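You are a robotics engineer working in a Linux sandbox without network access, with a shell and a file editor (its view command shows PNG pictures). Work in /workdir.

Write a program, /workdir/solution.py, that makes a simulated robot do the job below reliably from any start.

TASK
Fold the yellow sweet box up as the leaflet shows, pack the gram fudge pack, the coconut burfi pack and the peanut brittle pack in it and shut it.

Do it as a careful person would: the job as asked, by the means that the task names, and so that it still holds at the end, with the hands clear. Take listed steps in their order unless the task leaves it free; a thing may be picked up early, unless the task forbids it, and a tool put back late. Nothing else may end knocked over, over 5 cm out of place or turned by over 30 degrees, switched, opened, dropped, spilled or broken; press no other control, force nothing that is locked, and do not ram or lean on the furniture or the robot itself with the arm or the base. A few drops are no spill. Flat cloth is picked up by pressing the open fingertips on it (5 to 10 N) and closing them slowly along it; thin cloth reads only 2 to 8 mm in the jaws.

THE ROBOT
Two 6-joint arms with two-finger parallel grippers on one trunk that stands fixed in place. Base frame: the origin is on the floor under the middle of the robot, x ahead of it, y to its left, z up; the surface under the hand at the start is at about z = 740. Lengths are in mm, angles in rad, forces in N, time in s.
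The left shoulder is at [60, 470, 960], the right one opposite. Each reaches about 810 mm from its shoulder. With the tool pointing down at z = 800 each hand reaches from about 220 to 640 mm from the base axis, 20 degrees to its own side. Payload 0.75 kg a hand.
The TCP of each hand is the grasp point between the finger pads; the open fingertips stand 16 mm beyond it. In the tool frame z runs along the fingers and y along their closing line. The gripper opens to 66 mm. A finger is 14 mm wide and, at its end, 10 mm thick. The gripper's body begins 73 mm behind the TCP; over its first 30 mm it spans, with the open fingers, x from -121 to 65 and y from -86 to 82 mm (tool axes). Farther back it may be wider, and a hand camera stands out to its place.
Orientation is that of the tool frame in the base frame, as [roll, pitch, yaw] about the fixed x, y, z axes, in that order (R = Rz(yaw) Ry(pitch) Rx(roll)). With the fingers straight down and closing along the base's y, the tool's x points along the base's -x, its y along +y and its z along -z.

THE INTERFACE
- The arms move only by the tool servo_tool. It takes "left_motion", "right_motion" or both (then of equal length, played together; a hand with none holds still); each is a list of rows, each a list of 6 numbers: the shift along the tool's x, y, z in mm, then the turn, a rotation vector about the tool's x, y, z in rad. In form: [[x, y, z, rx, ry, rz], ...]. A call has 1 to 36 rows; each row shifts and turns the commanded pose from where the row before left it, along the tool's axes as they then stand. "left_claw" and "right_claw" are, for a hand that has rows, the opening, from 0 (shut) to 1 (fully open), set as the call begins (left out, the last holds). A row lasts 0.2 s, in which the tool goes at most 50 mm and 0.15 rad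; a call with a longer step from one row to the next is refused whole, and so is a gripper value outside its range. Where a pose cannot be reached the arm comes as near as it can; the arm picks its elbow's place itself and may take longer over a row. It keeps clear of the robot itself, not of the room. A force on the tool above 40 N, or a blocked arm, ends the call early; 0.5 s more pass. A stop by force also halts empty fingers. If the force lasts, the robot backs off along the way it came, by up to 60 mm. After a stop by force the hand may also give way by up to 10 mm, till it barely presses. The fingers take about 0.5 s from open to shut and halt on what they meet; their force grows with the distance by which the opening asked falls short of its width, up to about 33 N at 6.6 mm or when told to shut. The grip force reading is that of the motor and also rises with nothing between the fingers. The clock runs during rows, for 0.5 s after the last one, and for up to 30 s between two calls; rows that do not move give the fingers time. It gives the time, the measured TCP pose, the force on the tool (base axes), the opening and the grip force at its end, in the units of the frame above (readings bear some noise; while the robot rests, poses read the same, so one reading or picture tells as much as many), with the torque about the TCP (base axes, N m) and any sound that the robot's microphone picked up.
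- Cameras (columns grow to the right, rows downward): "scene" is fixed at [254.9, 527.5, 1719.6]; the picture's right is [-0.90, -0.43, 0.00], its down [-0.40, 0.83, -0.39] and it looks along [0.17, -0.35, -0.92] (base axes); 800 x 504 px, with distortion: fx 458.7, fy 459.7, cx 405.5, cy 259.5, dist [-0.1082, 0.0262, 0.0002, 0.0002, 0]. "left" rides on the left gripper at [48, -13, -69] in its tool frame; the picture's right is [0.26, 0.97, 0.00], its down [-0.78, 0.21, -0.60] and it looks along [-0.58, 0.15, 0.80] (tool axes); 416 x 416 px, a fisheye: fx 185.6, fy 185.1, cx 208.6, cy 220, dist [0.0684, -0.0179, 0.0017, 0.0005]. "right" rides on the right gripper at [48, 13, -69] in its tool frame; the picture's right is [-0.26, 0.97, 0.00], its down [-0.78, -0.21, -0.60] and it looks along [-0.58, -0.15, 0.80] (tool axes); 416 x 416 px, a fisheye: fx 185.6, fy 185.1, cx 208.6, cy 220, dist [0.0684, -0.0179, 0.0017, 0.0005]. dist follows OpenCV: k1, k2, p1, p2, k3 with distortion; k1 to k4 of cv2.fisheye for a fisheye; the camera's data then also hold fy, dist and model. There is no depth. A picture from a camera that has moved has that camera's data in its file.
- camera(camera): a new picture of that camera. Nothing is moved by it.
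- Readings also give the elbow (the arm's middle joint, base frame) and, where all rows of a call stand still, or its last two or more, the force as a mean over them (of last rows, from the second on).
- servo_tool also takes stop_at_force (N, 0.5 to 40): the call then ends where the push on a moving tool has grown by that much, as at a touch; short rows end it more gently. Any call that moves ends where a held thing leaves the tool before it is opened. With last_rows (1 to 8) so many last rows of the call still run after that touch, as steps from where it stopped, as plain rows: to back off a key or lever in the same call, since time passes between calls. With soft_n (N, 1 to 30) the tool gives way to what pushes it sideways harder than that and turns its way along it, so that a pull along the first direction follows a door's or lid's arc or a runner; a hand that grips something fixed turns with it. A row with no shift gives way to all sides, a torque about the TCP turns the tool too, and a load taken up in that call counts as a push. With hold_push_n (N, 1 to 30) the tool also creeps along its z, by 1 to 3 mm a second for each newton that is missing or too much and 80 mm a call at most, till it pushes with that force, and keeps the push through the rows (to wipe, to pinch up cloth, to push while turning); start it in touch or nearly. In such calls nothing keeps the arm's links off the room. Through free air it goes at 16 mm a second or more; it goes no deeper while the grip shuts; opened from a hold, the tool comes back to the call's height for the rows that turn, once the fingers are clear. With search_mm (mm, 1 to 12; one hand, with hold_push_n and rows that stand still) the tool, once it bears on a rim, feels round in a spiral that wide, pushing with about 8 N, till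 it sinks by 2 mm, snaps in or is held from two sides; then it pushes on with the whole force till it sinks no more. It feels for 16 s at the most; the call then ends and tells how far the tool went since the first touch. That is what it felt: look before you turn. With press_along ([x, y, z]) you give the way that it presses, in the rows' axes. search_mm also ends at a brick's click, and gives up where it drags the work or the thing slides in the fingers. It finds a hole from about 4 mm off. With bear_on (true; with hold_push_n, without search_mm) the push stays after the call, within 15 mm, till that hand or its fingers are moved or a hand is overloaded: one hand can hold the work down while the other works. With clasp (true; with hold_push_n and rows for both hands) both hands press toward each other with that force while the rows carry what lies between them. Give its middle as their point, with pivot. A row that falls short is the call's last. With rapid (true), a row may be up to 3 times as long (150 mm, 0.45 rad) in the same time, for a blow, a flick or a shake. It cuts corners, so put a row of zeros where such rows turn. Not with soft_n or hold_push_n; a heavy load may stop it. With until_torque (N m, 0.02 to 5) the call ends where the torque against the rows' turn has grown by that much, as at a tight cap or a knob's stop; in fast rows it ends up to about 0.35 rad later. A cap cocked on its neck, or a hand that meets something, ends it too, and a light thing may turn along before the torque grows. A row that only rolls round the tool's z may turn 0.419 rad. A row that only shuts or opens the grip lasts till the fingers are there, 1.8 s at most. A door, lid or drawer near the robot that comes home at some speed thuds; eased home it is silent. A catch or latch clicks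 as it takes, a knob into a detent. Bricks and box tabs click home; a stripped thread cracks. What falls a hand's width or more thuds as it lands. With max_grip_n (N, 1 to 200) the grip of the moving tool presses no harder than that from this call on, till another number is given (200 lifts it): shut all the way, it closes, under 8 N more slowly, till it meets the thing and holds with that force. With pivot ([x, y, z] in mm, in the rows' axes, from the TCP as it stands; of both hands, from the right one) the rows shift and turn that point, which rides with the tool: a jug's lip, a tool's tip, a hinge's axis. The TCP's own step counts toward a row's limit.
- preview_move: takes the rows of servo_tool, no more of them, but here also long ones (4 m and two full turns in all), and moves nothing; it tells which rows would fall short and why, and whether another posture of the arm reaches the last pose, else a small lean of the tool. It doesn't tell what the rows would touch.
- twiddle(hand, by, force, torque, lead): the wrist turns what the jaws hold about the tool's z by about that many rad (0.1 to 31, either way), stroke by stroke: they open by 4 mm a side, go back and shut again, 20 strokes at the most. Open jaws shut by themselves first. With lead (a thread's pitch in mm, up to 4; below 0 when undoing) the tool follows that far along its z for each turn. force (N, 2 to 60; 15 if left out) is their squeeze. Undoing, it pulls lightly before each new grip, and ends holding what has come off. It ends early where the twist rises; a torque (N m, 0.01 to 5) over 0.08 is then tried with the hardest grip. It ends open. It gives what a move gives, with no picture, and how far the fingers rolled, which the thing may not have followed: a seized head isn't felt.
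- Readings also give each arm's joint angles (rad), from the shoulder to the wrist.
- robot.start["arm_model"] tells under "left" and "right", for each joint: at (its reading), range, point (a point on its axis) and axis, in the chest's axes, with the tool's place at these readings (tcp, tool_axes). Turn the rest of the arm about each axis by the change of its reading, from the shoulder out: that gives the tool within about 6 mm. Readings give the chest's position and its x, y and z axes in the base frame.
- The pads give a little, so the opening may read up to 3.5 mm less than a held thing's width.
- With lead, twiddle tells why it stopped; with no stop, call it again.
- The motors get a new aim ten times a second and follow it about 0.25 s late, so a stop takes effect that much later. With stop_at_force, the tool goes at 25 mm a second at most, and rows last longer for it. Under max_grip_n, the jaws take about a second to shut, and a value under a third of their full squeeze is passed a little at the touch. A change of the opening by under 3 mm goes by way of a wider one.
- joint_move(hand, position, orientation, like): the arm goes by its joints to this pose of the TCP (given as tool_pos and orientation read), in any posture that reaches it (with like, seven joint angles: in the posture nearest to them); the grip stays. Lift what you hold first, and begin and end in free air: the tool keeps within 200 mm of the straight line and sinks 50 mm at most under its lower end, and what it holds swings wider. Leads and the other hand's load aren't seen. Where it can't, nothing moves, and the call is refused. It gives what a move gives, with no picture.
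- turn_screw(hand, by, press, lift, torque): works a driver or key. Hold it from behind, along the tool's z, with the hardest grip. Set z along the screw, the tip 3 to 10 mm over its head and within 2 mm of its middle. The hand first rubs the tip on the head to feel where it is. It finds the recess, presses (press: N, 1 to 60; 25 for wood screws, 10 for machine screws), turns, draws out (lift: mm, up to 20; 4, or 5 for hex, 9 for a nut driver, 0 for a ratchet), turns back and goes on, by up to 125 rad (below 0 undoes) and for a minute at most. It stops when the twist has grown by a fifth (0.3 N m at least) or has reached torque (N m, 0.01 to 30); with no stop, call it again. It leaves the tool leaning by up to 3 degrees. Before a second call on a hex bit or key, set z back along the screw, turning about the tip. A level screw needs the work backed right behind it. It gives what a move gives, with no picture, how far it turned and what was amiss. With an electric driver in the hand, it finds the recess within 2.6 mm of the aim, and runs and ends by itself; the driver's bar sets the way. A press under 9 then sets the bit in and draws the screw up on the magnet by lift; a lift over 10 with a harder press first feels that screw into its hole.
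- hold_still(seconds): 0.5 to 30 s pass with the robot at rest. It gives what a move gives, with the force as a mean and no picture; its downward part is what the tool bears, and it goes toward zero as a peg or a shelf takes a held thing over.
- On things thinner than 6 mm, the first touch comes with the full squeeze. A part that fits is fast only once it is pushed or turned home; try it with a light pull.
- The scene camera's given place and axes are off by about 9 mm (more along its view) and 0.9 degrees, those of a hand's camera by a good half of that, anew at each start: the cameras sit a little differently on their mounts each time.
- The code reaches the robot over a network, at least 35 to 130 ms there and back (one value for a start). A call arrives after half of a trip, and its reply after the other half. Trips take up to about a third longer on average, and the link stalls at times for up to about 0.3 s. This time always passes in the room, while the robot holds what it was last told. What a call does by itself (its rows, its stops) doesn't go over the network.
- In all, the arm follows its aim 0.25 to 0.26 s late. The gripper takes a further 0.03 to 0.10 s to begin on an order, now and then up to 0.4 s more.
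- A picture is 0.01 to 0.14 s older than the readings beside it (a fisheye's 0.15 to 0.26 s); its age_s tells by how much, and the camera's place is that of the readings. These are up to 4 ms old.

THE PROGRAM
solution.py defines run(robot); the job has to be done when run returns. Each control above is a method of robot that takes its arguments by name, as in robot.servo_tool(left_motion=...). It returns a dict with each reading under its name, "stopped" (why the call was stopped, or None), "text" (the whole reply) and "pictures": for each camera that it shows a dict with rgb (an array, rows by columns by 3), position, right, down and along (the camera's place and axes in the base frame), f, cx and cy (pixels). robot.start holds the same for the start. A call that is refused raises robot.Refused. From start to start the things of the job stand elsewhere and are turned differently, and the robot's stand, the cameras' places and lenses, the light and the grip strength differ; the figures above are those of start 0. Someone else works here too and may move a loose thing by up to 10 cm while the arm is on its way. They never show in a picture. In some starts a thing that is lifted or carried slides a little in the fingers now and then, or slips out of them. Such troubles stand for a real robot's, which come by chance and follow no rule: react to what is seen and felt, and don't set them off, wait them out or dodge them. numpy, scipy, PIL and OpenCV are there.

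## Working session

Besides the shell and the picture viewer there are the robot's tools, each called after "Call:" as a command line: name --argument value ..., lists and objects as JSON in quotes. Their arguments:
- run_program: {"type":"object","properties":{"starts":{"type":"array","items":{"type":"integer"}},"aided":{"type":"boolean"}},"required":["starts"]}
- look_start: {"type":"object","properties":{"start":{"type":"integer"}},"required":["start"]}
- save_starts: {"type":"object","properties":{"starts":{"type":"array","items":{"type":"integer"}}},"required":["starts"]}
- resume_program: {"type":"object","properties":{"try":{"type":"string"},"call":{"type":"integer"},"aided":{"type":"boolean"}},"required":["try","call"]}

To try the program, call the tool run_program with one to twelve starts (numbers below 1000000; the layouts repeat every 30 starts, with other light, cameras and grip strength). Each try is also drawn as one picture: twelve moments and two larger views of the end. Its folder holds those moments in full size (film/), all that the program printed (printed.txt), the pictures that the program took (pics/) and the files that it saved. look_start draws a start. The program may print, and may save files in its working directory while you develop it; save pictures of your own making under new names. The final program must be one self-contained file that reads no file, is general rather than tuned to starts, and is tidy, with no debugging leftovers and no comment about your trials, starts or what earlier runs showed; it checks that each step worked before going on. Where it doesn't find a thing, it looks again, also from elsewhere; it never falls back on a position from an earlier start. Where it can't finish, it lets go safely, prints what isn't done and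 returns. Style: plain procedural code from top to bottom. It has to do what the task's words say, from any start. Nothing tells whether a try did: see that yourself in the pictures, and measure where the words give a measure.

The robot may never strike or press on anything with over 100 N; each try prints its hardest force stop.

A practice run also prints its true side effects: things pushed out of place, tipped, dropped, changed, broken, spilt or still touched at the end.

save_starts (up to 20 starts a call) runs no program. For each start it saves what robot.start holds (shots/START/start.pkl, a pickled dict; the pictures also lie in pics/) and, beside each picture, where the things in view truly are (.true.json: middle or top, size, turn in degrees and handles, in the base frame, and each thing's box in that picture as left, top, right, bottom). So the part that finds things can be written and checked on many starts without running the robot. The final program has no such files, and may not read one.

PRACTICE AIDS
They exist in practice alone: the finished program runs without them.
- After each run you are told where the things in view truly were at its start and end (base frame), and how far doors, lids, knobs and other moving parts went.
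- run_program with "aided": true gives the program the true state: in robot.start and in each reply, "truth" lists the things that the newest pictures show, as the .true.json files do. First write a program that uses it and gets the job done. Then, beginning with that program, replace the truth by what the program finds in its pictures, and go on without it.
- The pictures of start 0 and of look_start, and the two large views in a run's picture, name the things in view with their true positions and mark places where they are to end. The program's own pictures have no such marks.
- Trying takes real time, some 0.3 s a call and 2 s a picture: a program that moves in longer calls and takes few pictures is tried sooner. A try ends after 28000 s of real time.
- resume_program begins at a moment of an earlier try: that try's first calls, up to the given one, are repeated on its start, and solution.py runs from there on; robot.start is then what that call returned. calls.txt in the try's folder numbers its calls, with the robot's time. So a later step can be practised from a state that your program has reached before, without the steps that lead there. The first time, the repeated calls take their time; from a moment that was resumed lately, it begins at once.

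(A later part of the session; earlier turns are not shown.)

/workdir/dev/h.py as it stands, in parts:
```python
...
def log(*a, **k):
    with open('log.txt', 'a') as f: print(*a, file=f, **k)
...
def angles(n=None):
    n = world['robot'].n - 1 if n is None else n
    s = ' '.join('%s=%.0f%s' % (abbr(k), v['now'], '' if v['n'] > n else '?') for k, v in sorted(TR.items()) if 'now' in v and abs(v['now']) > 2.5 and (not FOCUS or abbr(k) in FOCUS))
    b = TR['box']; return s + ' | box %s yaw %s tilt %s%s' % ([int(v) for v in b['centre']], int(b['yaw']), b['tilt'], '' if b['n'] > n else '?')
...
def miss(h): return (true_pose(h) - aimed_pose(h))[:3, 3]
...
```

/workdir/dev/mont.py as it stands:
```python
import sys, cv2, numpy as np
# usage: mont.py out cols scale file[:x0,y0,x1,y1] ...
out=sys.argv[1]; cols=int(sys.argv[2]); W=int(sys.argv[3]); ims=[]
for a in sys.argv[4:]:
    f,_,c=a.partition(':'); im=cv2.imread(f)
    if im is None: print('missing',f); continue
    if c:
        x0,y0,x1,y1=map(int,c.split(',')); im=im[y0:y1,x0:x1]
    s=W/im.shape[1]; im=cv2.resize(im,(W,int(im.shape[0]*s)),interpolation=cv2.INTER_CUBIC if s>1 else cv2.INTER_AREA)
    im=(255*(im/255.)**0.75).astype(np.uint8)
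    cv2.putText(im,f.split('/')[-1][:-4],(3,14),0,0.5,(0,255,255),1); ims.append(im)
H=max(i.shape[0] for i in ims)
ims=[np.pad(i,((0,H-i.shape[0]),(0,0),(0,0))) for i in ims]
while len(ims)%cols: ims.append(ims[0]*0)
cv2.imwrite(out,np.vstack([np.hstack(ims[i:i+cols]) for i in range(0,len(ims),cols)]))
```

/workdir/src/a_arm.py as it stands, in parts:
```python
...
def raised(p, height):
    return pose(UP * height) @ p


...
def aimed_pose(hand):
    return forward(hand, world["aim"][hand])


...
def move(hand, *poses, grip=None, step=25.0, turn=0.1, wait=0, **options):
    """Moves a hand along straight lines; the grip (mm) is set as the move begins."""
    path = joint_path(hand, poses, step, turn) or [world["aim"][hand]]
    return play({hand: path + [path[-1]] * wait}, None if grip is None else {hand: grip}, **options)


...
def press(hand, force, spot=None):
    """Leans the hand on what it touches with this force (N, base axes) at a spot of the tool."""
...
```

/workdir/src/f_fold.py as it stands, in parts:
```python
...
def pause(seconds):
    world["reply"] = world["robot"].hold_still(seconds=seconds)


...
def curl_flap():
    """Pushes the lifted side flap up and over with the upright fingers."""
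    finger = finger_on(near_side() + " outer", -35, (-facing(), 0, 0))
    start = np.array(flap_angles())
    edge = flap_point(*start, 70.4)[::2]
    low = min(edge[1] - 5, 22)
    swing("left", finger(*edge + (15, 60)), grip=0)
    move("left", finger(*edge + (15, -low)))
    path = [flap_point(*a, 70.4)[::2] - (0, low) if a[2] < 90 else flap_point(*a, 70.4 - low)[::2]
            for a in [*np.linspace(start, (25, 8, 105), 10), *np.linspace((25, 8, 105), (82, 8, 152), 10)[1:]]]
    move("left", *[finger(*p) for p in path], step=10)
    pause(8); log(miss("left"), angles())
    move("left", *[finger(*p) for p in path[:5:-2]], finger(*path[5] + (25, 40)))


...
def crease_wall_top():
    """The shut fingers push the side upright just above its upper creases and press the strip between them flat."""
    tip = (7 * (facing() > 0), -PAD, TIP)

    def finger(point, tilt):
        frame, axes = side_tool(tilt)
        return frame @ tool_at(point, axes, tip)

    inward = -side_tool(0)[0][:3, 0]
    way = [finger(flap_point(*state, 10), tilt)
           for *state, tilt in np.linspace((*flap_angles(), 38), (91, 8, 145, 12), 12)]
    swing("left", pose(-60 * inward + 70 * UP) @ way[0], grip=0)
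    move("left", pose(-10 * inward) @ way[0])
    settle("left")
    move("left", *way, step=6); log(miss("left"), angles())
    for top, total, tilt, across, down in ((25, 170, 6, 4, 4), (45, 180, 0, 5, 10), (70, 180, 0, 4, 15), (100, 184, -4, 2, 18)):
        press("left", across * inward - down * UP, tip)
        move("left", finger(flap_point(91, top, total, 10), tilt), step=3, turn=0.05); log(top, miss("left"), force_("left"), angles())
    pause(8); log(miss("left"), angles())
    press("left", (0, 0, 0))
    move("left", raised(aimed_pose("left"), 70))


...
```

```bash
cd /workdir; cat src/b_cam.py src/c_survey.py
```

```text
# ---------------------------------------------------------------- cameras

def given_camera(picture):
    axes = np.column_stack([picture["right"], picture["down"], picture["along"]])
    return pose(picture["position"], Rotation.from_matrix(axes).as_matrix())


def project(picture, camera, points):
    q = (np.asarray(points, float) - camera[:3, 3]) @ camera[:3, :3]
    k = picture["dist"]
    if picture["model"] == "fisheye":
        radius = np.hypot(q[..., 0], q[..., 1]) + 1e-9
        t = np.minimum(np.arctan2(radius, q[..., 2]), 1.7)
        scale = t * (1 + t ** 2 * (k[0] + t ** 2 * (k[1] + t ** 2 * (k[2] + t ** 2 * k[3])))) / radius
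        x, y = q[..., 0] * scale, q[..., 1] * scale
    else:
        depth = np.maximum(q[..., 2], 1e-3)
        a, b = q[..., 0] / depth, q[..., 1] / depth
        r2 = np.minimum(a * a + b * b, 3.0)
        scale = 1 + r2 * (k[0] + r2 * (k[1] + r2 * k[4]))
        x = a * scale + 2 * k[2] * a * b + k[3] * (r2 + 2 * a * a)
        y = b * scale + k[2] * (r2 + 2 * b * b) + 2 * k[3] * a * b
    return np.stack([picture["f"] * x + picture["cx"], picture["fy"] * y + picture["cy"]], -1)


def sample(image, pixels):
    return map_coordinates(image, [pixels[..., 1], pixels[..., 0]], order=1)


def prepare(picture, name):
    """Adds to a picture what the searches need, and the arms' readings at that moment."""
    rgb = cv2.GaussianBlur(picture["rgb"].astype(np.float32), (0, 0), 0.7)
    return dict(picture, name=name, smooth=rgb, bright=rgb.max(-1),
                yellow=(rgb[..., 1] - rgb[..., 2]) / (rgb[..., 1] + rgb[..., 2] + 8),
                joints={h: read_joints(h) for h in HANDS}, gaps={h: gap(h) for h in HANDS})


def look(name):
    if name in HANDS:
        world["reply"] = world["robot"].hold_still(seconds=0.5)
    return prepare(world["robot"].camera(camera=name)["pictures"][name], name)


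def camera_of(picture):
    name = picture["name"]
    if name == "scene":
        return world["mount"][name]
    return forward(name, picture["joints"][name] + world["offset"][name]) @ world["mount"][name]


def nudged(p, change):
    return pose(p[:3, 3] + change[:3], rotation(change[3:6]) @ p[:3, :3])


def image_normals(picture, camera, points, tangents, outward):
    """The pixels of edge points and the edges' outward normals in the picture."""
    pixels = project(picture, camera, points)
    along = project(picture, camera, points + 0.5 * tangents) - pixels
    normals = np.stack([along[:, 1], -along[:, 0]], -1) / (np.linalg.norm(along, axis=1, keepdims=True) + 1e-9)
    sign = ((project(picture, camera, points + 0.5 * outward) - pixels) * normals).sum(1)
    return pixels, normals * np.where(sign < 0, -1, 1)[:, None]


def peaks(response, places):
    """The place and height of each row's maximum, and whether it is a true peak."""
    k = np.clip(response.argmax(1), 1, response.shape[1] - 2)
    a, b, c = (response[np.arange(len(k)), k + d] for d in (-1, 0, 1))
    shift = np.clip(0.5 * (a - c) / (a - 2 * b + c - 1e-9), -1, 1) * (places[1] - places[0])
    return places[k] + shift, b, (b >= a) & (b >= c) & (a > 0) & (c > 0)


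def top_view(picture, xs, ys, height=TABLE):
    """The picture resampled on a level grid; rows follow xs and columns ys."""
    grid = np.stack(np.meshgrid(xs, ys, [height], indexing="ij"), -1)[:, :, 0]
    pixels = project(picture, camera_of(picture), grid).astype(np.float32)
    return cv2.remap(picture["smooth"], pixels[..., 0], pixels[..., 1], cv2.INTER_LINEAR)


# ---------------------------------------------------------------- calibration

CARD = 1.6
HALF_OUTLINE = np.array([
    (10, -133.2), (94, -133.2), (94, -131.7), (128, -129.5), (151.2, -114.5), (151.2, -66), (151.5, -62.2),
    (169.5, -62.2), (169.5, -59), (245.7, -56), (245.7, -44), (247.6, -43), (247.6, -20), (245.7, -19),
    (245.7, 19), (247.6, 20), (247.6, 43), (245.7, 44), (245.7, 56), (169.5, 59), (169.5, 62.2), (151.5, 62.2),
    (151.2, 66), (151.2, 115), (128, 130), (98, 132), (98, 137), (110, 141.5), (126.5, 153.5), (151.9, 185),
    (151.9, 226), (87.5, 249), (87.5, 254), (83.7, 254), (83.7, 300), (79.5, 310.5), (73.5, 316.5), (63, 321.2),
    (0, 321.2)])
OUTLINE = np.vstack([HALF_OUTLINE, HALF_OUTLINE[-2::-1] * [-1, 1]])


def edge_samples(corners, spacing=6.0):
    """Points, tangents and outward normals along a counterclockwise chain of corners."""
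    points, tangents = [], []
    for a, b in zip(corners[:-1], corners[1:]):
        length = np.linalg.norm(b - a)
        count = max(1, int((length - 3) / spacing)) if length > 7 else 0
        for i in range(count):
            tangents.append(np.r_[(b - a) / length, 0])
            points.append(np.r_[a, 0] + tangents[-1] * (1.5 + (length - 3) * (i + 0.5) / count))
    points, tangents = np.reshape(points, (-1, 3)), np.reshape(tangents, (-1, 3))
    return points, tangents, np.cross(tangents, UP)


def outline_edges(picture, camera, box, reach):
    """Finds the flat blank's outline within reach (pixels) of where it is expected."""
    points, tangents, outward = edge_samples(OUTLINE)
    points = points + UP * CARD
    pixels, normals = image_normals(picture, camera, apply(box, points), tangents @ box[:3, :3].T,
                                    outward @ box[:3, :3].T)
    places = np.arange(-reach - 2, reach + 2.01, 0.5)
    scan = pixels[:, None] + normals[:, None] * places[:, None]
    yellow, bright = sample(picture["yellow"], scan), sample(picture["bright"], scan)
    alike = np.minimum(bright[:, :-4], bright[:, 4:]) > 0.5 * np.maximum(bright[:, :-4], bright[:, 4:])
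    fall = (yellow[:, :-4] - yellow[:, 4:]) * (alike & (yellow[:, :-4] > 0.25) & (yellow[:, 4:] > 0.03))
    shift, height, good = peaks(fall, places[2:-2])
    good &= height > 0.08
    return points[good], (pixels + normals * shift[:, None])[good], normals[good]


def edge_misses(picture, camera, points, pixels, normals):
    return ((project(picture, camera, points) - pixels) * normals).sum(1)


def camera_on_blank(picture, box, reaches):
    """The camera pose that best lays the blank's outline on the picture, and the edges found."""
    guess, change = camera_of(picture), np.zeros(6)
    scale = np.array([20, 20, 20, 0.07, 0.07, 0.07])
    for reach in reaches:
        points, pixels, normals = outline_edges(picture, nudged(guess, change * scale), box, reach)

        def misses(x):
            return np.r_[edge_misses(picture, nudged(guess, x * scale), apply(box, points), pixels, normals), x]

        change = least_squares(misses, change, loss="cauchy", f_scale=max(0.5, reach / 4)).x
    return (points, pixels, normals), np.abs(misses(change)[:-6])


def finger_edges(hand, opening):
    """Points, tangents and outward directions on the outline of the two fingertips."""
    points, tangents, outward = [], [], []
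    for side in (-1, 1):
        far = side * SIDE[hand] > 0
        front, back = np.array([8.56, side * opening / 2, TIP]), np.array([-1.76, side * opening / 2, TIP])
        inside = np.array([3, side * (opening / 2 + 2), 0])
        lines = [(front, unit(back - front), np.linspace(2, 8, 6)),
                 (back, np.array([-0.099 if far else -0.211, 0, -1]), np.linspace(2, 18, 10)),
                 (front, np.array([0.244 if far else 0.218, side * 0.35, -1]), np.linspace(2, 18, 10))]
        for origin, direction, places in lines:
            for t in places:
                points.append(origin + direction * t)
                tangents.append(direction)
                outward.append(unit(points[-1] - inside))
    return np.array(points), np.array(tangents), np.array(outward)


def find_fingers(picture, mount):
    """Finds the open fingertips in a hand's picture; they show how its camera sits."""
    points, tangents, outward = finger_edges(picture["name"], OPENING)
    normals = image_normals(picture, mount, points, tangents, outward)[1]
    red = picture["smooth"][..., 0]
    shifts = np.stack(np.meshgrid(*[np.arange(-13, 13.1)] * 3), -1).reshape(-1, 3)
    pixels = project(picture, mount, points - shifts[:, None])
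    contrast = np.log((sample(red, pixels + 2 * normals) + 25) / (sample(red, pixels - 2 * normals) + 25))
    shift = shifts[np.clip(contrast, -0.5, 0.5).mean(1).argmax()]
    for reach in (4, 2, 2):
        pixels, places = project(picture, mount, points - shift), np.arange(-reach - 1, reach + 1.01, 0.25)
        scan = sample(red, pixels[:, None] + normals[:, None] * places[:, None])
        rise = scan[:, 8:] - scan[:, :-8]
        weight = np.maximum(rise - 0.5 * rise.max(1, keepdims=True), 0) + 1e-9
        pixels = pixels + normals * ((weight * places[4:-4]).sum(1) / weight.sum(1))[:, None]
        good = rise.max(1) > 12
        shift = least_squares(lambda x: np.r_[edge_misses(picture, mount, points - x, pixels, normals) * good, x / 20],
                              shift, loss="cauchy", f_scale=0.5).x
    return shift, (points[good], pixels[good], normals[good])


def find_blank(pictures):
    """Searches the whole table for the flat blank. Returns x, y, yaw and a score up to 1."""
    cell = 4.0
    xs, ys = np.arange(-200, 1000, cell), np.arange(-450, 1000, cell)
    votes = np.zeros((len(xs), len(ys)), np.float32)
    for picture in pictures:
        rgb = top_view(picture, xs, ys)
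        yellow = (rgb[..., 1] - rgb[..., 2]) / (rgb[..., 1] + rgb[..., 2] + 8)
        is_yellow = (yellow > 0.3) & (rgb[..., 1] > 0.68 * rgb[..., 0]) & (rgb[..., 1] < rgb[..., 0] * 1.05)
        votes += np.where(is_yellow, 1, np.where(rgb.max(-1) > 70, -1, 0))
    votes, best, half = np.clip(votes, -1, 1), (0, 0, 0, -1), 88
    for yaw in range(-180, 180, 3):
        corners = OUTLINE @ rot_z(np.radians(yaw))[:2, :2].T / cell + half
        shape = cv2.fillPoly(np.zeros((2 * half + 1, 2 * half + 1), np.float32),
                             [np.round(corners[:, ::-1]).astype(np.int32)], 1)
        template = 2 * shape - cv2.dilate(shape, np.ones((9, 9)))
        scores = cv2.matchTemplate(votes, template, cv2.TM_CCORR) / shape.sum()
        row, column = np.unravel_index(scores.argmax(), scores.shape)
        best = max(best, (xs[row + half], ys[column + half], yaw, scores.max()), key=lambda b: b[3])
    return best


def calibrate(pictures, fingers):
    """Fits the joints' offsets, the cameras' mounts and the blank's place to pictures of the flat blank."""
    place, mounts = np.array(world["place"]), world["given"]
    scale = np.r_[[20, 20, 5], [0.035] * 12, ([5] * 3 + [0.007] * 3) * 2, [8] * 3 + [0.012] * 3]

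    def adopt(x):
        x = x * scale
        world["place"] = place + x[:3]
        world["offset"] = {"left": x[3:9], "right": x[9:15]}
        world["mount"] = {name: nudged(mounts[name], x[i:i + 6])
                          for name, i in (("left", 15), ("right", 21), ("scene", 27))}
        return flat_pose(*world["place"])

    def misses(x):
        box = adopt(x)
        parts = [edge_misses(p, camera_of(p), apply(box, e[0]), e[1], e[2]) for p, e in views]
        parts += [edge_misses(p, world["mount"][p["name"]], *e) for p, e in fingers]
        return np.concatenate(parts + [x])

    views = []
    for picture in pictures:
        edges, miss = camera_on_blank(picture, flat_pose(*place), (24, 16, 10, 6, 4, 2.5))
        if np.sum(miss < 0.7) > max(35, 0.6 * len(miss)):
            views.append((picture, edges))
    x = least_squares(misses, np.zeros(len(scale)), loss="soft_l1", max_nfev=25).x
    for reach in (4, 2):
        box = adopt(x)
        views = [(p, outline_edges(p, camera_of(p), box, reach)) for p in pictures]
        x = least_squares(misses, x, loss="cauchy", f_scale=0.6, max_nfev=15).x
    box = adopt(x)
    return [np.sum(np.abs(edge_misses(p, camera_of(p), apply(box, e[0]), e[1], e[2])) < 1) for p, e in views]


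# ---------------------------------------------------------------- looking round

PARK = {"left": (250, 640, 980), "right": (330, -200, 980)}


def downward(hand, position, roll=0.0):
    """The tool pose at a position with the fingers down and the wrist's roll in degrees."""
    out = np.asarray(position, float) - world["shoulder"][hand]
    return pose(position, tool_axes(-UP, rot_z(np.radians(roll)) @ np.cross(UP, out)))


def park(hand):
    swing(hand, downward(hand, PARK[hand]))


def survey_poses(hand, count):
    """Poses that differ widely in every joint and from which the hand's camera sees the blank."""
    middle = apply(flat_pose(*world["place"]), (0, 40, 0))
    low, high = {"left": ((290, -150, 110), (500, 170, 190)), "right": ((280, -330, 120), (450, -60, 190))}[hand]
    random, options = np.random.default_rng(0), []
    while len(options) < 150:
        position = random.uniform(low, high) + [0, middle[1], TABLE]
        along = leaning(random.uniform(0, 360), random.uniform(0, 40 if hand == "left" else 50))
        p = pose(position, tool_axes(along, leaning(random.uniform(0, 360), 90)))
        q = joints_for(hand, p)
        tool, _, wrist = arm_points(hand, q)
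        camera = p @ world["mount"][hand]
        if (np.allclose(tool, p, atol=0.01) and np.all(q > JOINT_LOW + 0.1) and np.all(q < JOINT_HIGH - 0.1)
                and q[4] > 0.3 and abs(q[3]) < 1.1 and abs(q[5]) < 1.9 and 230 < wrist[0] < 580
                and apply(p, (-121, 0, -100))[0] < 570 and unit(middle - camera[:3, 3]) @ camera[:3, 2] > 0.85):
            options.append(q)
    options, chosen = np.array(options), [world["aim"][hand]]
    spread = options.std(0)
    for _ in range(count):
        distances = np.linalg.norm((options[:, None] - np.array(chosen)) / spread, axis=2).min(1)
        chosen.append(options[distances.argmax()])
    return [forward(hand, q) for q in sorted(chosen[1:], key=lambda q: q[5])]


def survey():
    """Finds the blank, looks at it from many sides and so learns where hands and cameras truly are."""
    start = {name: prepare(picture, name) for name, picture in world["robot"].start["pictures"].items()}
    world["given"] = {h: inverse(read_pose(h)) @ given_camera(start[h]) for h in HANDS}
    world["given"]["scene"] = given_camera(start["scene"])
    world["mount"], fingers = dict(world["given"]), []
    for hand in HANDS:
        shift, edges = find_fingers(start[hand], world["given"][hand])
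        world["mount"][hand] = pose(shift) @ world["given"][hand]
        fingers.append((start[hand], edges))
    park("left")
    pictures = [look("scene"), start["left"]]
    *world["place"], score = find_blank(pictures)
    if score < 0.5:
        raise Trouble("the flat box was not found")
    for hand, count in (("left", 8), ("right", 6)):
        for p in survey_poses(hand, count):
            swing(hand, p)
            pictures.append(look(hand))
        park(hand)
    return calibrate(pictures, fingers)
```

```bash
cd /workdir; cat dev/h.py dev/dry.py dev/e17.py dev/e18.py dev/e19.py dev/off.py b lastlog tr
```

```text
# ---------------------------------------------------------------- practice harness
import pickle, time, os, re
np.set_printoptions(precision=1, suppress=True, linewidth=220)
TR = {}
def log(*a, **k):
    with open('log.txt', 'a') as f: print(*a, file=f, **k)
def short(n): return n.replace('yellow sweet box', 'box').replace('box ', '')
STRICT = [True]; FOCUS = []
import traceback
def where():
    return '>'.join('%s:%d' % (f.name, f.lineno) if i else f.name for i, f in enumerate(traceback.extract_stack()) if f.filename.endswith('solution.py') and f.name not in ('f', 'where', 'trace', 'play', 'run', '<module>'))
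def trace(n, k, rep):
    world['reply'] = rep
    with open('trace.txt', 'a') as f:
        for h in HANDS:
            if h + '_motion' not in k: continue
            B = ebox() if 'bias' in world and 'box' in TR else world['box']
            txt = rep['text']; short = 'SHORT' if ('fell short' in txt or 'falls short' in txt or 'not reach' in txt) else ''
            print(n, h[0], re.sub(r':\d+', '', where()), len(k[h + '_motion']), 'tip', apply(inverse(B) @ true_pose(h), (0, 0, 16)), 'miss', (true_pose(h) - aimed_pose(h))[:3, 3] @ B[:3, :3], 'F', force(h) @ B[:3, :3], 'g', gap(h), short, angles() if 'box' in TR else '', file=f)
class Counting:
    def __init__(s, r): s.r = r; s.n = 0; s.start = r.start; s.Refused = r.Refused; s.note(r.start)
    def note(s, rep):
        for t in rep.get('truth', []) or []: TR[short(t['name'])] = dict(t, n=s.n)
    def __getattr__(s, name):
        def f(**k):
            rep = getattr(s.r, name)(**k); s.n += 1; s.note(rep)
            if name == 'servo_tool' and 'box' in world: trace(s.n, k, rep)
            if rep.get('stopped'):
                log('  STOP', s.n, rep['stopped'][:90], where())
                if STRICT[0] and 'passed its limit' in rep['stopped']: raise SystemExit
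            if any('out of reach' in key for key in rep):
                log('  SHORT', s.n, [rep[key] for key in rep if 'out of reach' in key], where()); raise SystemExit
            txt = rep.get('text', '')
            for l in txt.split('\n'):
                if 'sound' in l.lower() or 'click' in l.lower() or 'thud' in l.lower(): log('  SND', s.n, l[:150], [k for k in rep if 'sound' in k or 'hear' in k])
            return rep
        return f
def abbr(k): return ''.join(w[0] for w in k.split()) if k != 'lid' else k
def tbox():
    b = TR['box']; return flat_pose(b['centre'][0], b['centre'][1], b['yaw'])
def angles(n=None):
    n = world['robot'].n - 1 if n is None else n
    s = ' '.join('%s=%.0f%s' % (abbr(k), v['now'], '' if v['n'] > n else '?') for k, v in sorted(TR.items()) if 'now' in v and abs(v['now']) > 2.5 and (not FOCUS or abbr(k) in FOCUS))
    b = TR['box']; return s + ' | box %s yaw %s tilt %s%s' % ([int(v) for v in b['centre']], int(b['yaw']), b['tilt'], '' if b['n'] > n else '?')
def save(name):
    w = {k: v for k, v in world.items() if k not in ('robot',)}
    w['reply'] = {k: v for k, v in w['reply'].items() if k != 'pictures'}
    run = os.path.basename(os.getcwd())
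    pickle.dump((w, TR, world['robot'].n), open('ck_%s.pkl' % name, 'wb')); log('== checkpoint', name, 'call', world['robot'].n, 't', world['reply']['time'])
def load(robot, run, name):
    w, tr, n = pickle.load(open('/workdir/runs/%s/ck_%s.pkl' % (run, name), 'rb'))
    world.update(w); world.setdefault('pinned', {}); world.setdefault('spot', {h: np.zeros(3) for h in HANDS}); TR.update(tr); world['robot'] = Counting(robot); world['robot'].n = n
    if 'left_tool_pos' in robot.start:
        log('resume diff', np.array(robot.start['left_tool_pos']) - w['reply']['left_tool_pos'], np.array(robot.start['right_tool_pos']) - w['reply']['right_tool_pos'])
def force(h): return np.array(world['reply'][h + '_ft_force'])
force_ = force
def btip(h, spot=(0, 0, TIP)): return apply(inverse(tbox()) @ true_pose(h), spot)
def bias():
    world['bias'] = flat_pose(*world['place']) @ inverse(tbox())
def ebox(): return world['bias'] @ tbox()
def etip(h, spot=(0, 0, TIP)): return apply(inverse(ebox()) @ true_pose(h), spot)
def in_box(point, along, closing, spot=(0, 0, TIP), box=None):
    return (ebox() if box is None else box) @ tool_at(point, tool_axes(along, closing), spot)
def best_flip(h, p):
    a, b = p, p @ pose(axes=rot_z(np.pi))
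    return min((a, b), key=lambda x: abs(joints_for(h, x)[5]))
def down_on(h, p, grip=None, f=3):
    swing(h, raised(p, 60), grip=grip); move(h, raised(p, 6)); settle(h); move(h, p, step=3); press(h, -f * UP)
def tname(n):
    side, _, rest = n.partition(' ')
    if n in ('front', 'back'): return n + ' wall'
    if n == 'tuck': return 'tuck flap'
    if n == 'lid': return n
    return side + ' ' + {'outer': 'outer wall', 'top': 'wall top', 'inner': 'inner wall', 'wing': 'lid wing'}.get(rest, rest)
NOBS = [0]
def truth_state():
    return ebox(), {n: TR.get(tname(n), {}).get('now', 0.0) for n in PANELS}
def observe(y=0.0, **expected):
    before = (world.get('box'), dict(world.get('fold', {})))
    if 'box' not in world: world['box'] = ebox()
    n0 = world['robot'].n
    pics = look_round(y) + [look('scene')]
    world['box'], world['fold'] = truth_state()
    fresh = {n: TR.get(tname(n), {}).get('n', -1) > n0 for n in PANELS}
    NOBS[0] += 1
    pickle.dump(dict(pics=[{k: v for k, v in p.items() if k not in ('smooth', 'bright', 'yellow')} for p in pics], before=before, box=world['box'], fold=world['fold'], fresh=fresh,
                     cal={k: world[k] for k in ('offset', 'mount', 'shoulder')}, where=where(), expected=expected), open('obs_%02d.pkl' % NOBS[0], 'wb'))
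    log('obs%d' % NOBS[0], angles(n0))
def miss(h): return (true_pose(h) - aimed_pose(h))[:3, 3]
def report(h, poses):
    q = None
    for p in poses:
        q = joints_for(h, p); e = np.linalg.norm((forward(h, q) - p)[:3, 3])
        log('   q', q, 'tip', p[:3, 3], ('OUT %.0f' % e if e > 0.5 else '') + (' LIMIT' if np.any(q > JOINT_HIGH) or np.any(q < JOINT_LOW) else ''))
"""dry run of solution.py: no robot, ideal tracking; observe(**expected) sets folds. usage: dry.py [x y yaw]"""
import sys, pickle, traceback, numpy as np
G={'__name__':'dry'}; exec(compile(open('/workdir/solution.py').read(),'solution.py','exec'),G)
globals().update({k:v for k,v in G.items() if k!='__name__'})
def grid(x,y,z): return np.array(np.meshgrid(x,y,z)).reshape(3,-1).T
def body(hand):
    sy=-13 if hand=='left' else 13
    return {'rail':grid([-20,20],np.linspace(-86,86,9),[-103,-73]),'fish':grid([40,65],[sy-20,sy,sy+20],[-105,-70]),'d405':grid([-121,-90,-60],[-25,0,25],[-130,-100,-75]),'finger':np.array([(x,y*(G['OPEN'][hand]/2+5+0.3*(16-z)),z) for x in (-7,7) for y in (-1,1) for z in (16,-10,-40)]),'motor':grid([-30,30],[-35,35],[-230,-200,-160,-120])}
def panel_dist(P):
    out={}
    for name,T in panel_poses(world['box'],world['fold']).items():
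        c=PANELS[name][3]; L=apply(inverse(T),P)
        d=np.array([max(0,-cv2.pointPolygonTest(c.astype(np.float32),(float(x),float(y)),True)) for x,y in L[:,:2]])
        out[name]=np.hypot(d,L[:,2]).min()
    k=min(out,key=out.get); return out[k],k
def play(paths,grips=None,**k):
    G['OPEN'].update(grips or {})
    for h,path in paths.items():
        worst={}
        for q in path[::2]+[path[-1]]:
            p=forward(h,q); o=[x for x in HANDS if x!=h][0]; O=apply(aimed_pose(o),np.vstack(list(body(o).values())))
            _,el,wr=arm_points(h,q); parts={n:apply(p,v) for n,v in body(h).items()}
            parts['forearm']=np.array([el+(wr-el)*t+d for t in np.linspace(0,1,9) for d in 30*np.vstack([np.eye(3),-np.eye(3)])])
            for n,P in parts.items():
                z=(P[:,2]-np.where(P[:,0]<190,833,740)).min()
                if n=='finger' and 'swing' not in G['where'](): continue
                d,pn=panel_dist(P); oo=np.linalg.norm(P[:,None]-O,axis=2).min()
                for key,val,lim in ((n+'/ground',z,15),(n+'/'+pn,d,12),(n+'/other',oo,30)):
                    if val<lim: worst[key]=min(worst.get(key,99),round(float(val)))
        q=np.array(path); room=min((q-JOINT_LOW).min(),(JOINT_HIGH-q).min())
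        if 'slide' in G['where'](): worst={}
        if worst or room<0.05: print(h,G['where']().replace('>move','')[-60:],'room %.2f'%room,worst)
        world['aim'][h]=path[-1]
    return True
def observe(y=0.0,**k): G['look_round'](y); world['fold'].update({n.replace('_',' '):v for n,v in k.items()})
def load(robot,run,name):
    w,tr,n=pickle.load(open('/workdir/runs/%s/ck_%s.pkl'%(run,name),'rb')); world.update(w); world.setdefault('pinned', {}); world.setdefault('spot',{h:np.zeros(3) for h in HANDS})
    if 'box' not in world: world['box']=flat_pose(*world['place']); world['fold']={k:0.0 for k in PANELS}
    if len(sys.argv)>3: world['box']=flat_pose(*map(float,sys.argv[1:4]))
G['OPEN']={'left':66,'right':66}
nop=lambda *a,**k:0
G.update(play=play,observe=observe,load=load,settle=nop,press=nop,pause=nop,look=nop,bias=nop,log=nop,angles=nop,miss=nop,save=nop,report=nop,btip=nop,etip=nop,snap=nop,force=nop,force_=nop,true_pose=aimed_pose)
oj=G['room_in_joints']
try: G['run'](None); print('dry ok')
except G['Trouble'] as e:
    tb=e.__traceback__; names=[]
    while tb: f=tb.tb_frame; names.append('%s:%d'%(f.f_code.co_name,tb.tb_lineno)); tb=tb.tb_next
    print('TROUBLE',e,names[1:]); L=f.f_locals
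    way=L.get('way') or [L.get('goal')]
    for p in way[::max(1,len(way)//6)]+[way[-1]]: print(np.round(joints_for(L['hand'],p),2),p[:3,3].round())
def run(robot):
    load(robot, '010_start0', 'cal'); look('scene'); bias(); observe()
    pin('right', (215, 30), 7); pin('left', (0, 190), 7); slide(HANDS, flat_pose(340, 320, -87)); let_up('left'); let_up('right', 20)
    pin('right', (225, 0), 18, OPENING); observe(200)
    raise_back_wall(); let_up('right', 30); observe(back=87, lid=-20, left_wing=-8)
    for i in range(3):
        if world['box'][0, 3] > 430: break
        pin('left', (60, -55), 8); slide(['left'], pose((442 - world['box'][0, 3], 320 - world['box'][1, 3], 0)) @ world['box'], 8); let_up('left', 130); observe()
    pin('right', (225, 0), 18, OPENING); observe()
    save('back')
    raise_front_wall(); observe(front=50); overfold_front_wall(162); observe(front=90)
    save('walls')
    fold_ear('front'); observe(left_front_ear=88)
    fold_ear('back'); observe(left_back_ear=88)
    save('ears')
def run(robot):
    load(robot, '042_start0', 'walls'); observe()
    FOCUS[:] = 'bw fw lbe lfe liw lwt low'.split()
    fold_ear('back'); observe(left_back_ear=88)
    fold_ear('front'); observe(left_front_ear=88)
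    save('ears')
    lift_flap(); observe(left_inner=32)
    curl_flap(); observe(left_outer=45, left_inner=42)
    nudge_front_wall(); observe()
    save('curl')
    roll_side(); observe(left_outer=90, left_top=90, left_inner=90)
    save('side')
def run(robot):
    load(robot, '043_start0', 'curl'); observe()
    FOCUS[:] = 'bw fw lbe lfe liw lwt low'.split()
    crease_wall_top(); observe(left_outer=52, left_top=55, left_inner=42)
    save('top')
    roll_side(); observe(left_outer=90, left_top=90, left_inner=90)
    save('side')
"""offline helpers: exec the sources with a nominal robot"""
import glob, pickle, numpy as np
src=''.join(open(f).read() for f in sorted(glob.glob('/workdir/src/[a-y]_*.py')))
exec(src)
np.set_printoptions(precision=2, suppress=True, linewidth=200)
w,tr,n=pickle.load(open('/workdir/runs/010_start0/ck_cal.pkl','rb')); world.update(w)
world['fold']={k:0.0 for k in PANELS}
def grid(x,y,z): return np.array(np.meshgrid(x,y,z)).reshape(3,-1).T
def body(hand, g=66):
    sy=-13 if hand=='left' else 13
    pts={'rail':grid([-20,20],np.linspace(-86,86,9),[-103,-73]),'fish':grid([40,65],[sy-20,sy,sy+20],[-105,-70]),'d405':grid([-121,-90,-60],[-25,0,25],[-130,-100,-75]),
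         'motor':grid([-30,30],[-35,35],[-230,-200,-160,-120])}
    return pts
def clear(hand,p):
    """lowest height over table / platform of hand parts"""
    out={}
    for k,v in body(hand).items():
        P=apply(p,v); h=P[:,2]-np.where(P[:,0]<190,833,740); out[k]=int(h.min())
    return out
def show(hand, poses, tag=''):
    for p in poses:
        q=joints_for(hand,p); print(tag,'q',q,'tcp',p[:3,3].round(),'room %.2f'%room_in_joints(hand,[p]),clear(hand,p))
#!/bin/bash
cd /workdir; cat src/[a-y]_*.py dev/h.py "$@" > solution.py; python3 -c "import ast;ast.parse(open('/workdir/solution.py').read())"
#!/bin/bash
n=$(ls /workdir/runs | sort -V | tail -1 | cut -d_ -f1)
for d in /workdir/runs/${n}_*; do echo "## $d"; cut -c1-${1:-220} $d/log.txt; grep -v '^$' $d/printed.txt | tail -8 | cut -c1-300; done
#!/bin/bash
n=$(ls /workdir/runs | sort -V | tail -1 | cut -d_ -f1)
d=$(ls -d /workdir/runs/${n}_start${3:-*} | head -1)
awk -v a=$1 -v b=$2 '$1>=a && $1<=b' $d/trace.txt | sed 's/  */ /g; s/\[ /[/g; s/ \]/]/g; s/>move//; s/\.0,/,/g; s/\.0\]/]/g' | cut -c1-${4:-230}
```

```bash
cd /workdir; ./b dev/e19.py && python3 dev/dry.py
```

```text
left crease_wall_top:936>swing:320 room 0.88 {'finger/left inner': 10}
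dry ok
```

Call:
resume_program --try "043_start0" --call 319 --aided true

```text
start 0: the program ran to its end; ended at 572 s after 26 calls; force stops 1, the hardest at 40 N; side effects: sweet box right inner is still touched; picture: runs/045_start0/film.png
truly, at the start (base frame, mm): yellow sweet box middle [347.0, 310.0, 741.0], turned -107.0 degrees; gram fudge pack middle [419.0, -28.0, 753.0], turned -109.0 degrees; yellow sweet box inside top [351.0, 309.0, 742.0], turned -107.0 degrees; coconut burfi pack middle [489.0, -54.0, 753.0], turned -114.0 degrees; peanut brittle pack middle [559.0, -81.0, 753.0], turned -110.0 degrees; yellow sweet box back wall middle [440.0, 282.0, 741.0], turned to -0.0 degrees (shut 90.0, open 0.0); yellow sweet box front wall middle [254.0, 338.0, 741.0], turned to 0.0 degrees (shut 90.0, open 0.0); yellow sweet box left outer wall middle [385.0, 438.0, 741.0], turned to -0.0 degrees (shut 90.0, open 0.0); yellow sweet box left back ear middle [474.0, 399.0, 741.0], turned to 0.0 degrees (shut 90.0, open 0.0); yellow sweet box left front ear middle [290.0, 454.0, 741.0], turned to -0.0 degrees (shut 90.0, open 0.0); yellow sweet box left wall top middle [397.0, 476.0, 741.0], turned to 0.0 degrees (shut 90.0, open 0.0); yellow sweet box right outer wall middle [309.0, 182.0, 741.0], turned to 0.0 degrees (shut 90.0, open 0.0); yellow sweet box right back ear middle [404.0, 166.0, 741.0], turned to 0.0 degrees (shut 90.0, open 0.0); yellow sweet box right front ear middle [220.0, 221.0, 741.0], turned to -0.0 degrees (shut 90.0, open 0.0); yellow sweet box left inner wall middle [408.0, 512.0, 741.0], turned to 0.0 degrees (shut 90.0, open 0.0); yellow sweet box lid middle [532.0, 255.0, 741.0], turned to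 -0.0 degrees (shut 90.0, open 0.0)
truly, at the end (base frame, mm): yellow sweet box middle [457.0, 352.0, 741.0], turned -93.0 degrees; gram fudge pack middle [419.0, -28.0, 753.0], turned -109.0 degrees; coconut burfi pack middle [489.0, -54.0, 753.0], turned -114.0 degrees; peanut brittle pack middle [559.0, -81.0, 753.0], turned -110.0 degrees; yellow sweet box right inner wall middle [447.0, 141.0, 741.0], turned to 0.1 degrees (shut 90.0, open 0.0); yellow sweet box right wall top middle [449.0, 180.0, 741.0], turned to -0.1 degrees (shut 90.0, open 0.0); yellow sweet box left inner wall middle [462.0, 464.0, 822.0], turned to 47.3 degrees (shut 90.0, open 0.0); yellow sweet box lid middle [529.0, 349.0, 873.0], turned to -1.6 degrees (shut 90.0, open 0.0); yellow sweet box right outer wall middle [450.0, 218.0, 741.0], turned to 0.0 degrees (shut 90.0, open 0.0); yellow sweet box left lid wing middle [539.0, 463.0, 873.0], turned to -8.8 degrees (shut 90.0, open 0.0); yellow sweet box front wall middle [396.0, 355.0, 777.0], turned to 90.9 degrees (shut 90.0, open 0.0); yellow sweet box tuck flap middle [539.0, 348.0, 965.0], turned to 0.0 degrees (shut 90.0, open 0.0); yellow sweet box left front ear middle [428.0, 448.0, 776.0], turned to 89.4 degrees (shut 90.0, open 0.0); yellow sweet box left wall top middle [463.0, 494.0, 800.0], turned to 50.0 degrees (shut 90.0, open 0.0); small steel tray middle [489.0, -54.0, 744.0], turned -111.0 degrees; yellow sweet box left outer wall middle [462.0, 472.0, 769.0], turned to 50.4 degrees (shut 90.0, open 0.0)
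truly, parts that move: yellow sweet box back wall turns from 90 (shut) to 0 (open) degrees: -0 at the start, -0 to 89 on the way, 83.9 at the end; yellow sweet box front wall turns from 90 (shut) to 0 (open) degrees: 0 at the start, 0 to 91.9 on the way, 90.9 at the end; yellow sweet box left outer wall turns from 90 (shut) to 0 (open) degrees: -0 at the start, -0.1 to 90.4 on the way, 50.4 at the end; yellow sweet box left back ear turns from 90 (shut) to 0 (open) degrees: 0 at the start, -35 to 154 on the way, 91.5 at the end; yellow sweet box left front ear turns from 90 (shut) to 0 (open) degrees: -0 at the start, -19.5 to 152.2 on the way, 89.4 at the end; yellow sweet box left wall top turns from 90 (shut) to 0 (open) degrees: 0 at the start, 0 to 86.4 on the way, 50 at the end; yellow sweet box right outer wall turns from 90 (shut) to 0 (open) degrees: 0 at the start, -13.7 to 0 on the way, 0 at the end; yellow sweet box right back ear turns from 90 (shut) to 0 (open) degrees: 0 at the start, -37.5 to 0 on the way, -37.3 at the end
```

```bash
cd /workdir; ./lastlog 200; ./tr 319 400 0 200; ls runs/045_start0 runs/045_start0/film
```

```text
## /workdir/runs/045_start0
resume diff [-0.3 -0.1  0.1] [-0.1  0.1  0.1]
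obs1 bw=83? fw=92 lbe=92? lfe=91 liw=37 llw=-9 low=44 rbe=-37 rfe=-19 | box [458, 315, 741] yaw -90 tilt 0
[2.1 0.8 2.6] bw=83? fw=92 lbe=92? lfe=91 liw=40 low=90 lwt=3 | box [458, 315, 741] yaw -90 tilt 0
25 [ -2.7 -12.8  -1. ] [-8.7  4.6 10.8] bw=83 fw=92 lbe=92? lfe=91 liw=68 low=90 lwt=27 | box [458, 315, 741] yaw -90 tilt 0
45 [ -5.1 -15.2  -2.3] [-3.1  5.2  7. ] bw=83 fw=91 lbe=92? lfe=93 liw=61 low=90 lwt=46 | box [457, 315, 741] yaw -90 tilt 0
70 [ -8.7 -13.4  -8. ] [3.  0.1 8.8] bw=84 fw=91 lbe=92? lfe=91 liw=61 low=88 lwt=77 | box [456, 315, 741] yaw -90 tilt 0
100 [-10.2  -9.3  -8.7] [-3.5 -0.4  6.5] bw=84 fw=91 lbe=92? lfe=91 liw=76 low=89 lwt=81 | box [455, 315, 744] yaw -90 tilt 2
[-10.3  -9.5  -9.8] bw=84 fw=91 lbe=92? lfe=90 liw=76 low=89 lwt=86 | box [455, 315, 744] yaw -90 tilt 1
  STOP 345 stopped in row 3 (right hand): the force on the tool passed its limit at 40 N (the reading observe:1061>look_round:744>swing:320
320 l observe>look_round>swing 1 tip [-107.7 -59. 167.3] miss [2.2 1.1 -2.7] F [1.9 9.2 -0.9] g 66.2 bw=83? fw=92? lbe=92? lfe=91 liw=37 llw=-9 low=44 rbe=-37 rfe=-19 | box [458, 315, 741] yaw -90 til
323 l observe>look_round>swing 6 tip [49.4 -91.5 167.1] miss [-0.5 -1.3 -2.9] F [-4.7 -7.3 -1.3] g 66.2 bw=83? fw=92 lbe=92? lfe=91 liw=37? llw=-9? low=44? rbe=-37 rfe=-19 | box [458, 315, 741] yaw -9
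326 l observe>look_round>stand_by>swing 6 tip [-108. -58.8 171.1] miss [1.9 1.2 1.1] F [1.4 9.6 -0.3] g 66.2 bw=83? fw=92? lbe=92? lfe=91 liw=37 llw=-9 low=44 rbe=-37 rfe=-19 | box [458, 315, 741] yaw
328 l crease_wall_top>swing 24 tip [-221.3 -23.2 127.8] miss [2.7 0.1 -2.8] F [2. -1.9 2.2] g 0.0 bw=83? fw=92? lbe=92? lfe=91 liw=37 low=44 | box [458, 315, 741] yaw -90 tilt 0
329 l crease_wall_top 4 tip [-171.4 -24.9 57.9] miss [2.6 -1.6 -2.7] F [-1.2 1.3 3.1] g 0.0 bw=83? fw=92? lbe=92? lfe=91 liw=37 low=44 | box [458, 315, 741] yaw -90 tilt 0
330 l crease_wall_top>settle 1 tip [-173.3 -22.9 59.4] miss [0.8 0.3 -1.2] F [0.4 -0.4 -6.2] g 0.0 bw=83? fw=92? lbe=92? lfe=91 liw=37 low=44 | box [458, 315, 741] yaw -90 tilt 0
331 l crease_wall_top>settle 1 tip [-175.7 -21.5 61.3] miss [-1.5 1.6 0.8] F [-0.5 0.7 -6.9] g 0.0 bw=83? fw=92? lbe=92? lfe=91 liw=37 low=44 | box [458, 315, 741] yaw -90 tilt 0
332 l crease_wall_top>settle 1 tip [-173.9 -24. 59.1] miss [0.2 -0.7 -1.5] F [0.2 -1.1 2.9] g 0.0 bw=83? fw=92? lbe=92? lfe=91 liw=37 low=44 | box [458, 315, 741] yaw -90 tilt 0
333 l crease_wall_top 24 tip [-98. -21. 87.8] miss [-0.8 2.1 2.6] F [-1.7 1.6 -4.4] g 0.0 bw=83? fw=92 lbe=92? lfe=91 liw=40 low=90 lwt=3 | box [458, 315, 741] yaw -90 tilt 0
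334 l crease_wall_top>press 3 tip [-83.6 -25.4 85.6] miss [13.3 -2. 0.4] F [-2.2 3.9 5.4] g 0.0 bw=83? fw=92 lbe=92? lfe=91 liw=62 low=90 lwt=11 | box [458, 315, 741] yaw -90 tilt 0
335 l crease_wall_top 3 tip [-80.5 -26.1 80.8] miss [12.7 -2.7 -1.] F [-4.7 -8.7 10.8] g 0.0 bw=83 fw=92 lbe=92? lfe=91 liw=68 low=90 lwt=27 | box [458, 315, 741] yaw -90 tilt 0
336 l crease_wall_top>press 3 tip [-79.6 -25.9 80.2] miss [13.7 -3.5 -1.6] F [-3.9 3.7 9.3] g 0.0 bw=83 fw=91 lbe=92? lfe=92 liw=64 low=90 lwt=33 | box [457, 315, 741] yaw -90 tilt 0
337 l crease_wall_top 3 tip [-76. -27.6 77.5] miss [15.1 -5.2 -2.3] F [-5.2 -3.1 7.] g 0.0 bw=83 fw=91 lbe=92? lfe=93 liw=61 low=90 lwt=46 | box [457, 315, 741] yaw -90 tilt 0
338 l crease_wall_top>press 3 tip [-77.6 -29.3 74.2] miss [13.6 -7.6 -5.6] F [0.7 5.1 8.2] g 0.0 bw=83 fw=91 lbe=92? lfe=91 liw=61 low=88 lwt=62 | box [456, 315, 741] yaw -90 tilt 0
339 l crease_wall_top 1 tip [-76.6 -30.6 69.7] miss [13.3 -8.8 -8.] F [-0.1 3. 8.8] g 0.0 bw=84 fw=91 lbe=92? lfe=91 liw=61 low=88 lwt=77 | box [456, 315, 741] yaw -90 tilt 0
340 l crease_wall_top>press 2 tip [-79.5 -31.4 68.4] miss [10.6 -9.5 -9.3] F [7.3 6.1 5.5] g 0.0 bw=84 fw=91 lbe=92? lfe=91 liw=66 low=88 lwt=77 | box [456, 315, 744] yaw -90 tilt 2
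341 l crease_wall_top 2 tip [-80.4 -31.1 65.9] miss [9.2 -10.2 -8.7] F [0.4 -3.5 6.5] g 0.0 bw=84 fw=91 lbe=92? lfe=91 liw=76 low=89 lwt=81 | box [455, 315, 744] yaw -90 tilt 2
343 l crease_wall_top>press 6 tip [-80.9 -30.5 75.3] miss [8.2 -0.7 0.5] F [11.1 1.5 -7.4] g 0.0 bw=84 fw=91 lbe=92? lfe=90 liw=75 low=89 lwt=85 | box [463, 315, 752] yaw -91 tilt 1
344 l crease_wall_top 3 tip [-67.3 -31.9 135.6] miss [15.2 -4.4 -9.1] F [19.1 1.7 -18.4] g 0.0 bw=84 fw=91 lbe=92? lfe=90 liw=87 low=89 lwt=80 | box [459, 321, 795] yaw -92 tilt 11
345 l observe>look_round>swing 13 tip [-41.3 -27. 145.5] miss [29.5 31.9 -25.1] F [0.3 1.1 5.2] g 66.0 bw=84? fw=91 lbe=92? lfe=89 liw=47 low=50 lwt=50 | box [457, 352, 741] yaw -93 tilt 0
runs/045_start0:
calls.txt
film
film.png
log.txt
obs_01.pkl
pics
printed.txt
solution.py
trace.txt

runs/045_start0/film:
00_347s.png
01_366s.png
02_387s.png
03_410s.png
04_433s.png
05_456s.png
06_480s.png
07_506s.png
08_528s.png
09_535s.png
10_568s.png
11_572s.png
```

```bash
cd /workdir; ls runs/045_start0/pics | tail -12; python3 dev/mont.py tmp/m.png 2 700 runs/045_start0/film/10_568s.png runs/045_start0/film/11_572s.png; tail -8 runs/045_start0/calls.txt | cut -c1-200
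```

```text
366_scene.json
366_scene.png
369_left.json
369_left.png
372_left.json
372_left.png
374_scene.json
374_scene.png
338 556.1 s servo_tool
339 556.9 s servo_tool
340 557.9 s servo_tool
341 558.9 s servo_tool
342 567.5 s hold_still
343 569.3 s servo_tool
344 570.5 s servo_tool
345 571.5 s servo_tool
```

View /workdir/tmp/m.png

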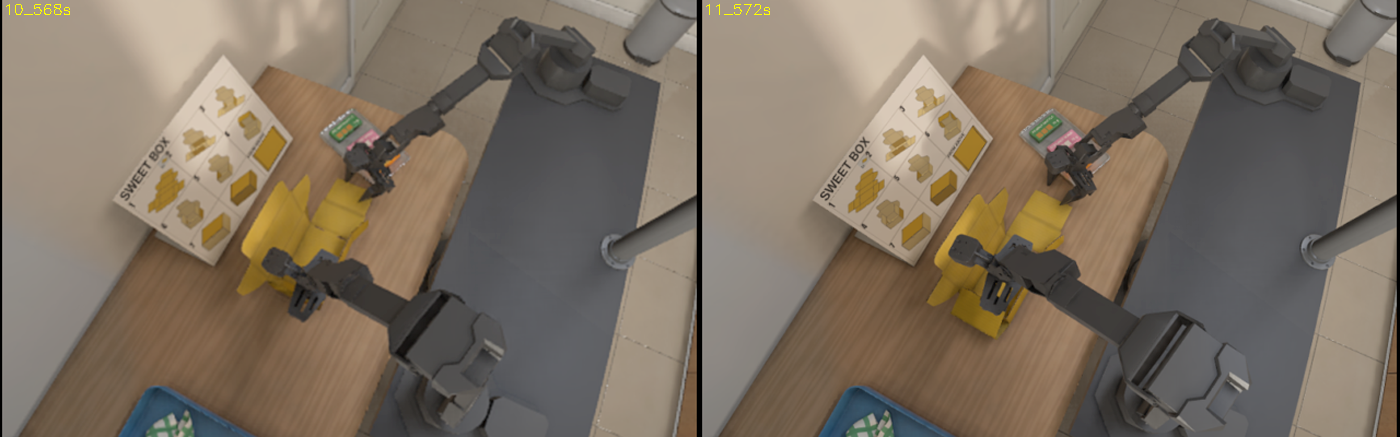

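```bash
cd /workdir
python3 - <<'E'
import re
s=open('src/f_fold.py').read()
s=s.replace("((25, 170, 6, 4, 4), (45, 180, 0, 5, 10), (70, 180, 0, 4, 15), (100, 184, -4, 2, 18))","((25, 170, 6, 3, 4), (45, 180, 0, 3, 8), (70, 180, 0, 3, 11))")
s=s.replace("""    pause(8); log(miss("left"), angles())
    press("left", (0, 0, 0))
    move("left", raised(aimed_pose("left"), 70))""","""    pause(4); log(miss("left"), angles())
    press("left", (0, 0, 0))
    move("left", raised(aimed_pose("left"), 70))""")
open('src/f_fold.py','w').write(s)
E
./b dev/e19.py && python3 dev/dry.py
```

```text
left crease_wall_top:936>swing:320 room 0.88 {'finger/left inner': 10}
dry ok
```

Call:
resume_program --try "043_start0" --call 319 --aided true

```text
start 0: the program ran to its end; ended at 618 s after 60 calls; force stops 0; side effects: sweet box right inner is still touched; picture: runs/046_start0/film.png
truly, at the start (base frame, mm): yellow sweet box middle [347.0, 310.0, 741.0], turned -107.0 degrees; gram fudge pack middle [419.0, -28.0, 753.0], turned -109.0 degrees; yellow sweet box inside top [351.0, 309.0, 742.0], turned -107.0 degrees; coconut burfi pack middle [489.0, -54.0, 753.0], turned -114.0 degrees; peanut brittle pack middle [559.0, -81.0, 753.0], turned -110.0 degrees; yellow sweet box back wall middle [440.0, 282.0, 741.0], turned to -0.0 degrees (shut 90.0, open 0.0); yellow sweet box front wall middle [254.0, 338.0, 741.0], turned to 0.0 degrees (shut 90.0, open 0.0); yellow sweet box left outer wall middle [385.0, 438.0, 741.0], turned to -0.0 degrees (shut 90.0, open 0.0); yellow sweet box left back ear middle [474.0, 399.0, 741.0], turned to 0.0 degrees (shut 90.0, open 0.0); yellow sweet box left front ear middle [290.0, 454.0, 741.0], turned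 to -0.0 degrees (shut 90.0, open 0.0); yellow sweet box left wall top middle [397.0, 476.0, 741.0], turned to 0.0 degrees (shut 90.0, open 0.0); yellow sweet box right outer wall middle [309.0, 182.0, 741.0], turned to 0.0 degrees (shut 90.0, open 0.0); yellow sweet box right back ear middle [404.0, 166.0, 741.0], turned to 0.0 degrees (shut 90.0, open 0.0); yellow sweet box right front ear middle [220.0, 221.0, 741.0], turned to -0.0 degrees (shut 90.0, open 0.0); yellow sweet box left inner wall middle [408.0, 512.0, 741.0], turned to 0.0 degrees (shut 90.0, open 0.0); yellow sweet box lid middle [532.0, 255.0, 741.0], turned to -0.0 degrees (shut 90.0, open 0.0)
truly, at the end (base frame, mm): yellow sweet box middle [451.0, 315.0, 741.0], turned -88.0 degrees; gram fudge pack middle [419.0, -28.0, 753.0], turned -109.0 degrees; yellow sweet box inside top [455.0, 315.0, 742.0], turned -88.0 degrees; coconut burfi pack middle [489.0, -54.0, 753.0], turned -114.0 degrees; peanut brittle pack middle [559.0, -81.0, 753.0], turned -110.0 degrees; yellow sweet box right inner wall middle [460.0, 104.0, 741.0], turned to 0.0 degrees (shut 90.0, open 0.0); yellow sweet box right wall top middle [458.0, 142.0, 741.0], turned to 0.1 degrees (shut 90.0, open 0.0); yellow sweet box right outer wall middle [456.0, 181.0, 741.0], turned to -0.0 degrees (shut 90.0, open 0.0); yellow sweet box left inner wall middle [446.0, 423.0, 816.0], turned to 64.3 degrees (shut 90.0, open 0.0); yellow sweet box right front ear middle [386.0, 192.0, 776.0], turned to -18.5 degrees (shut 90.0, open 0.0); yellow sweet box left wall top middle [445.0, 456.0, 801.0], turned to 44.0 degrees (shut 90.0, open 0.0); yellow sweet box left lid wing middle [524.0, 432.0, 873.0], turned to -8.8 degrees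 (shut 90.0, open 0.0); yellow sweet box right back ear middle [536.0, 202.0, 774.0], turned to -37.0 degrees (shut 90.0, open 0.0); small steel tray middle [489.0, -54.0, 744.0], turned -111.0 degrees; yellow sweet box left front ear middle [414.0, 408.0, 776.0], turned to 89.5 degrees (shut 90.0, open 0.0); yellow sweet box left outer wall middle [446.0, 434.0, 770.0], turned to 51.4 degrees (shut 90.0, open 0.0)
truly, parts that move: yellow sweet box back wall turns from 90 (shut) to 0 (open) degrees: -0 at the start, -0 to 84.1 on the way, 84.1 at the end; yellow sweet box front wall turns from 90 (shut) to 0 (open) degrees: 0 at the start, 0 to 91.5 on the way, 90.9 at the end; yellow sweet box left outer wall turns from 90 (shut) to 0 (open) degrees: -0 at the start, -0 to 90.5 on the way, 51.4 at the end; yellow sweet box left back ear turns from 90 (shut) to 0 (open) degrees: 0 at the start, 0 to 91.5 on the way, 88.4 at the end; yellow sweet box left front ear turns from 90 (shut) to 0 (open) degrees: -0 at the start, -0 to 94.4 on the way, 89.5 at the end; yellow sweet box left wall top turns from 90 (shut) to 0 (open) degrees: 0 at the start, 0 to 78.9 on the way, 44 at the end; yellow sweet box right outer wall turns from 90 (shut) to 0 (open) degrees: 0 at the start, -0.4 to 0.5 on the way, -0 at the end; yellow sweet box right back ear turns from 90 (shut) to 0 (open) degrees: 0 at the start, -37.3 to 0 on the way, -37 at the end
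```

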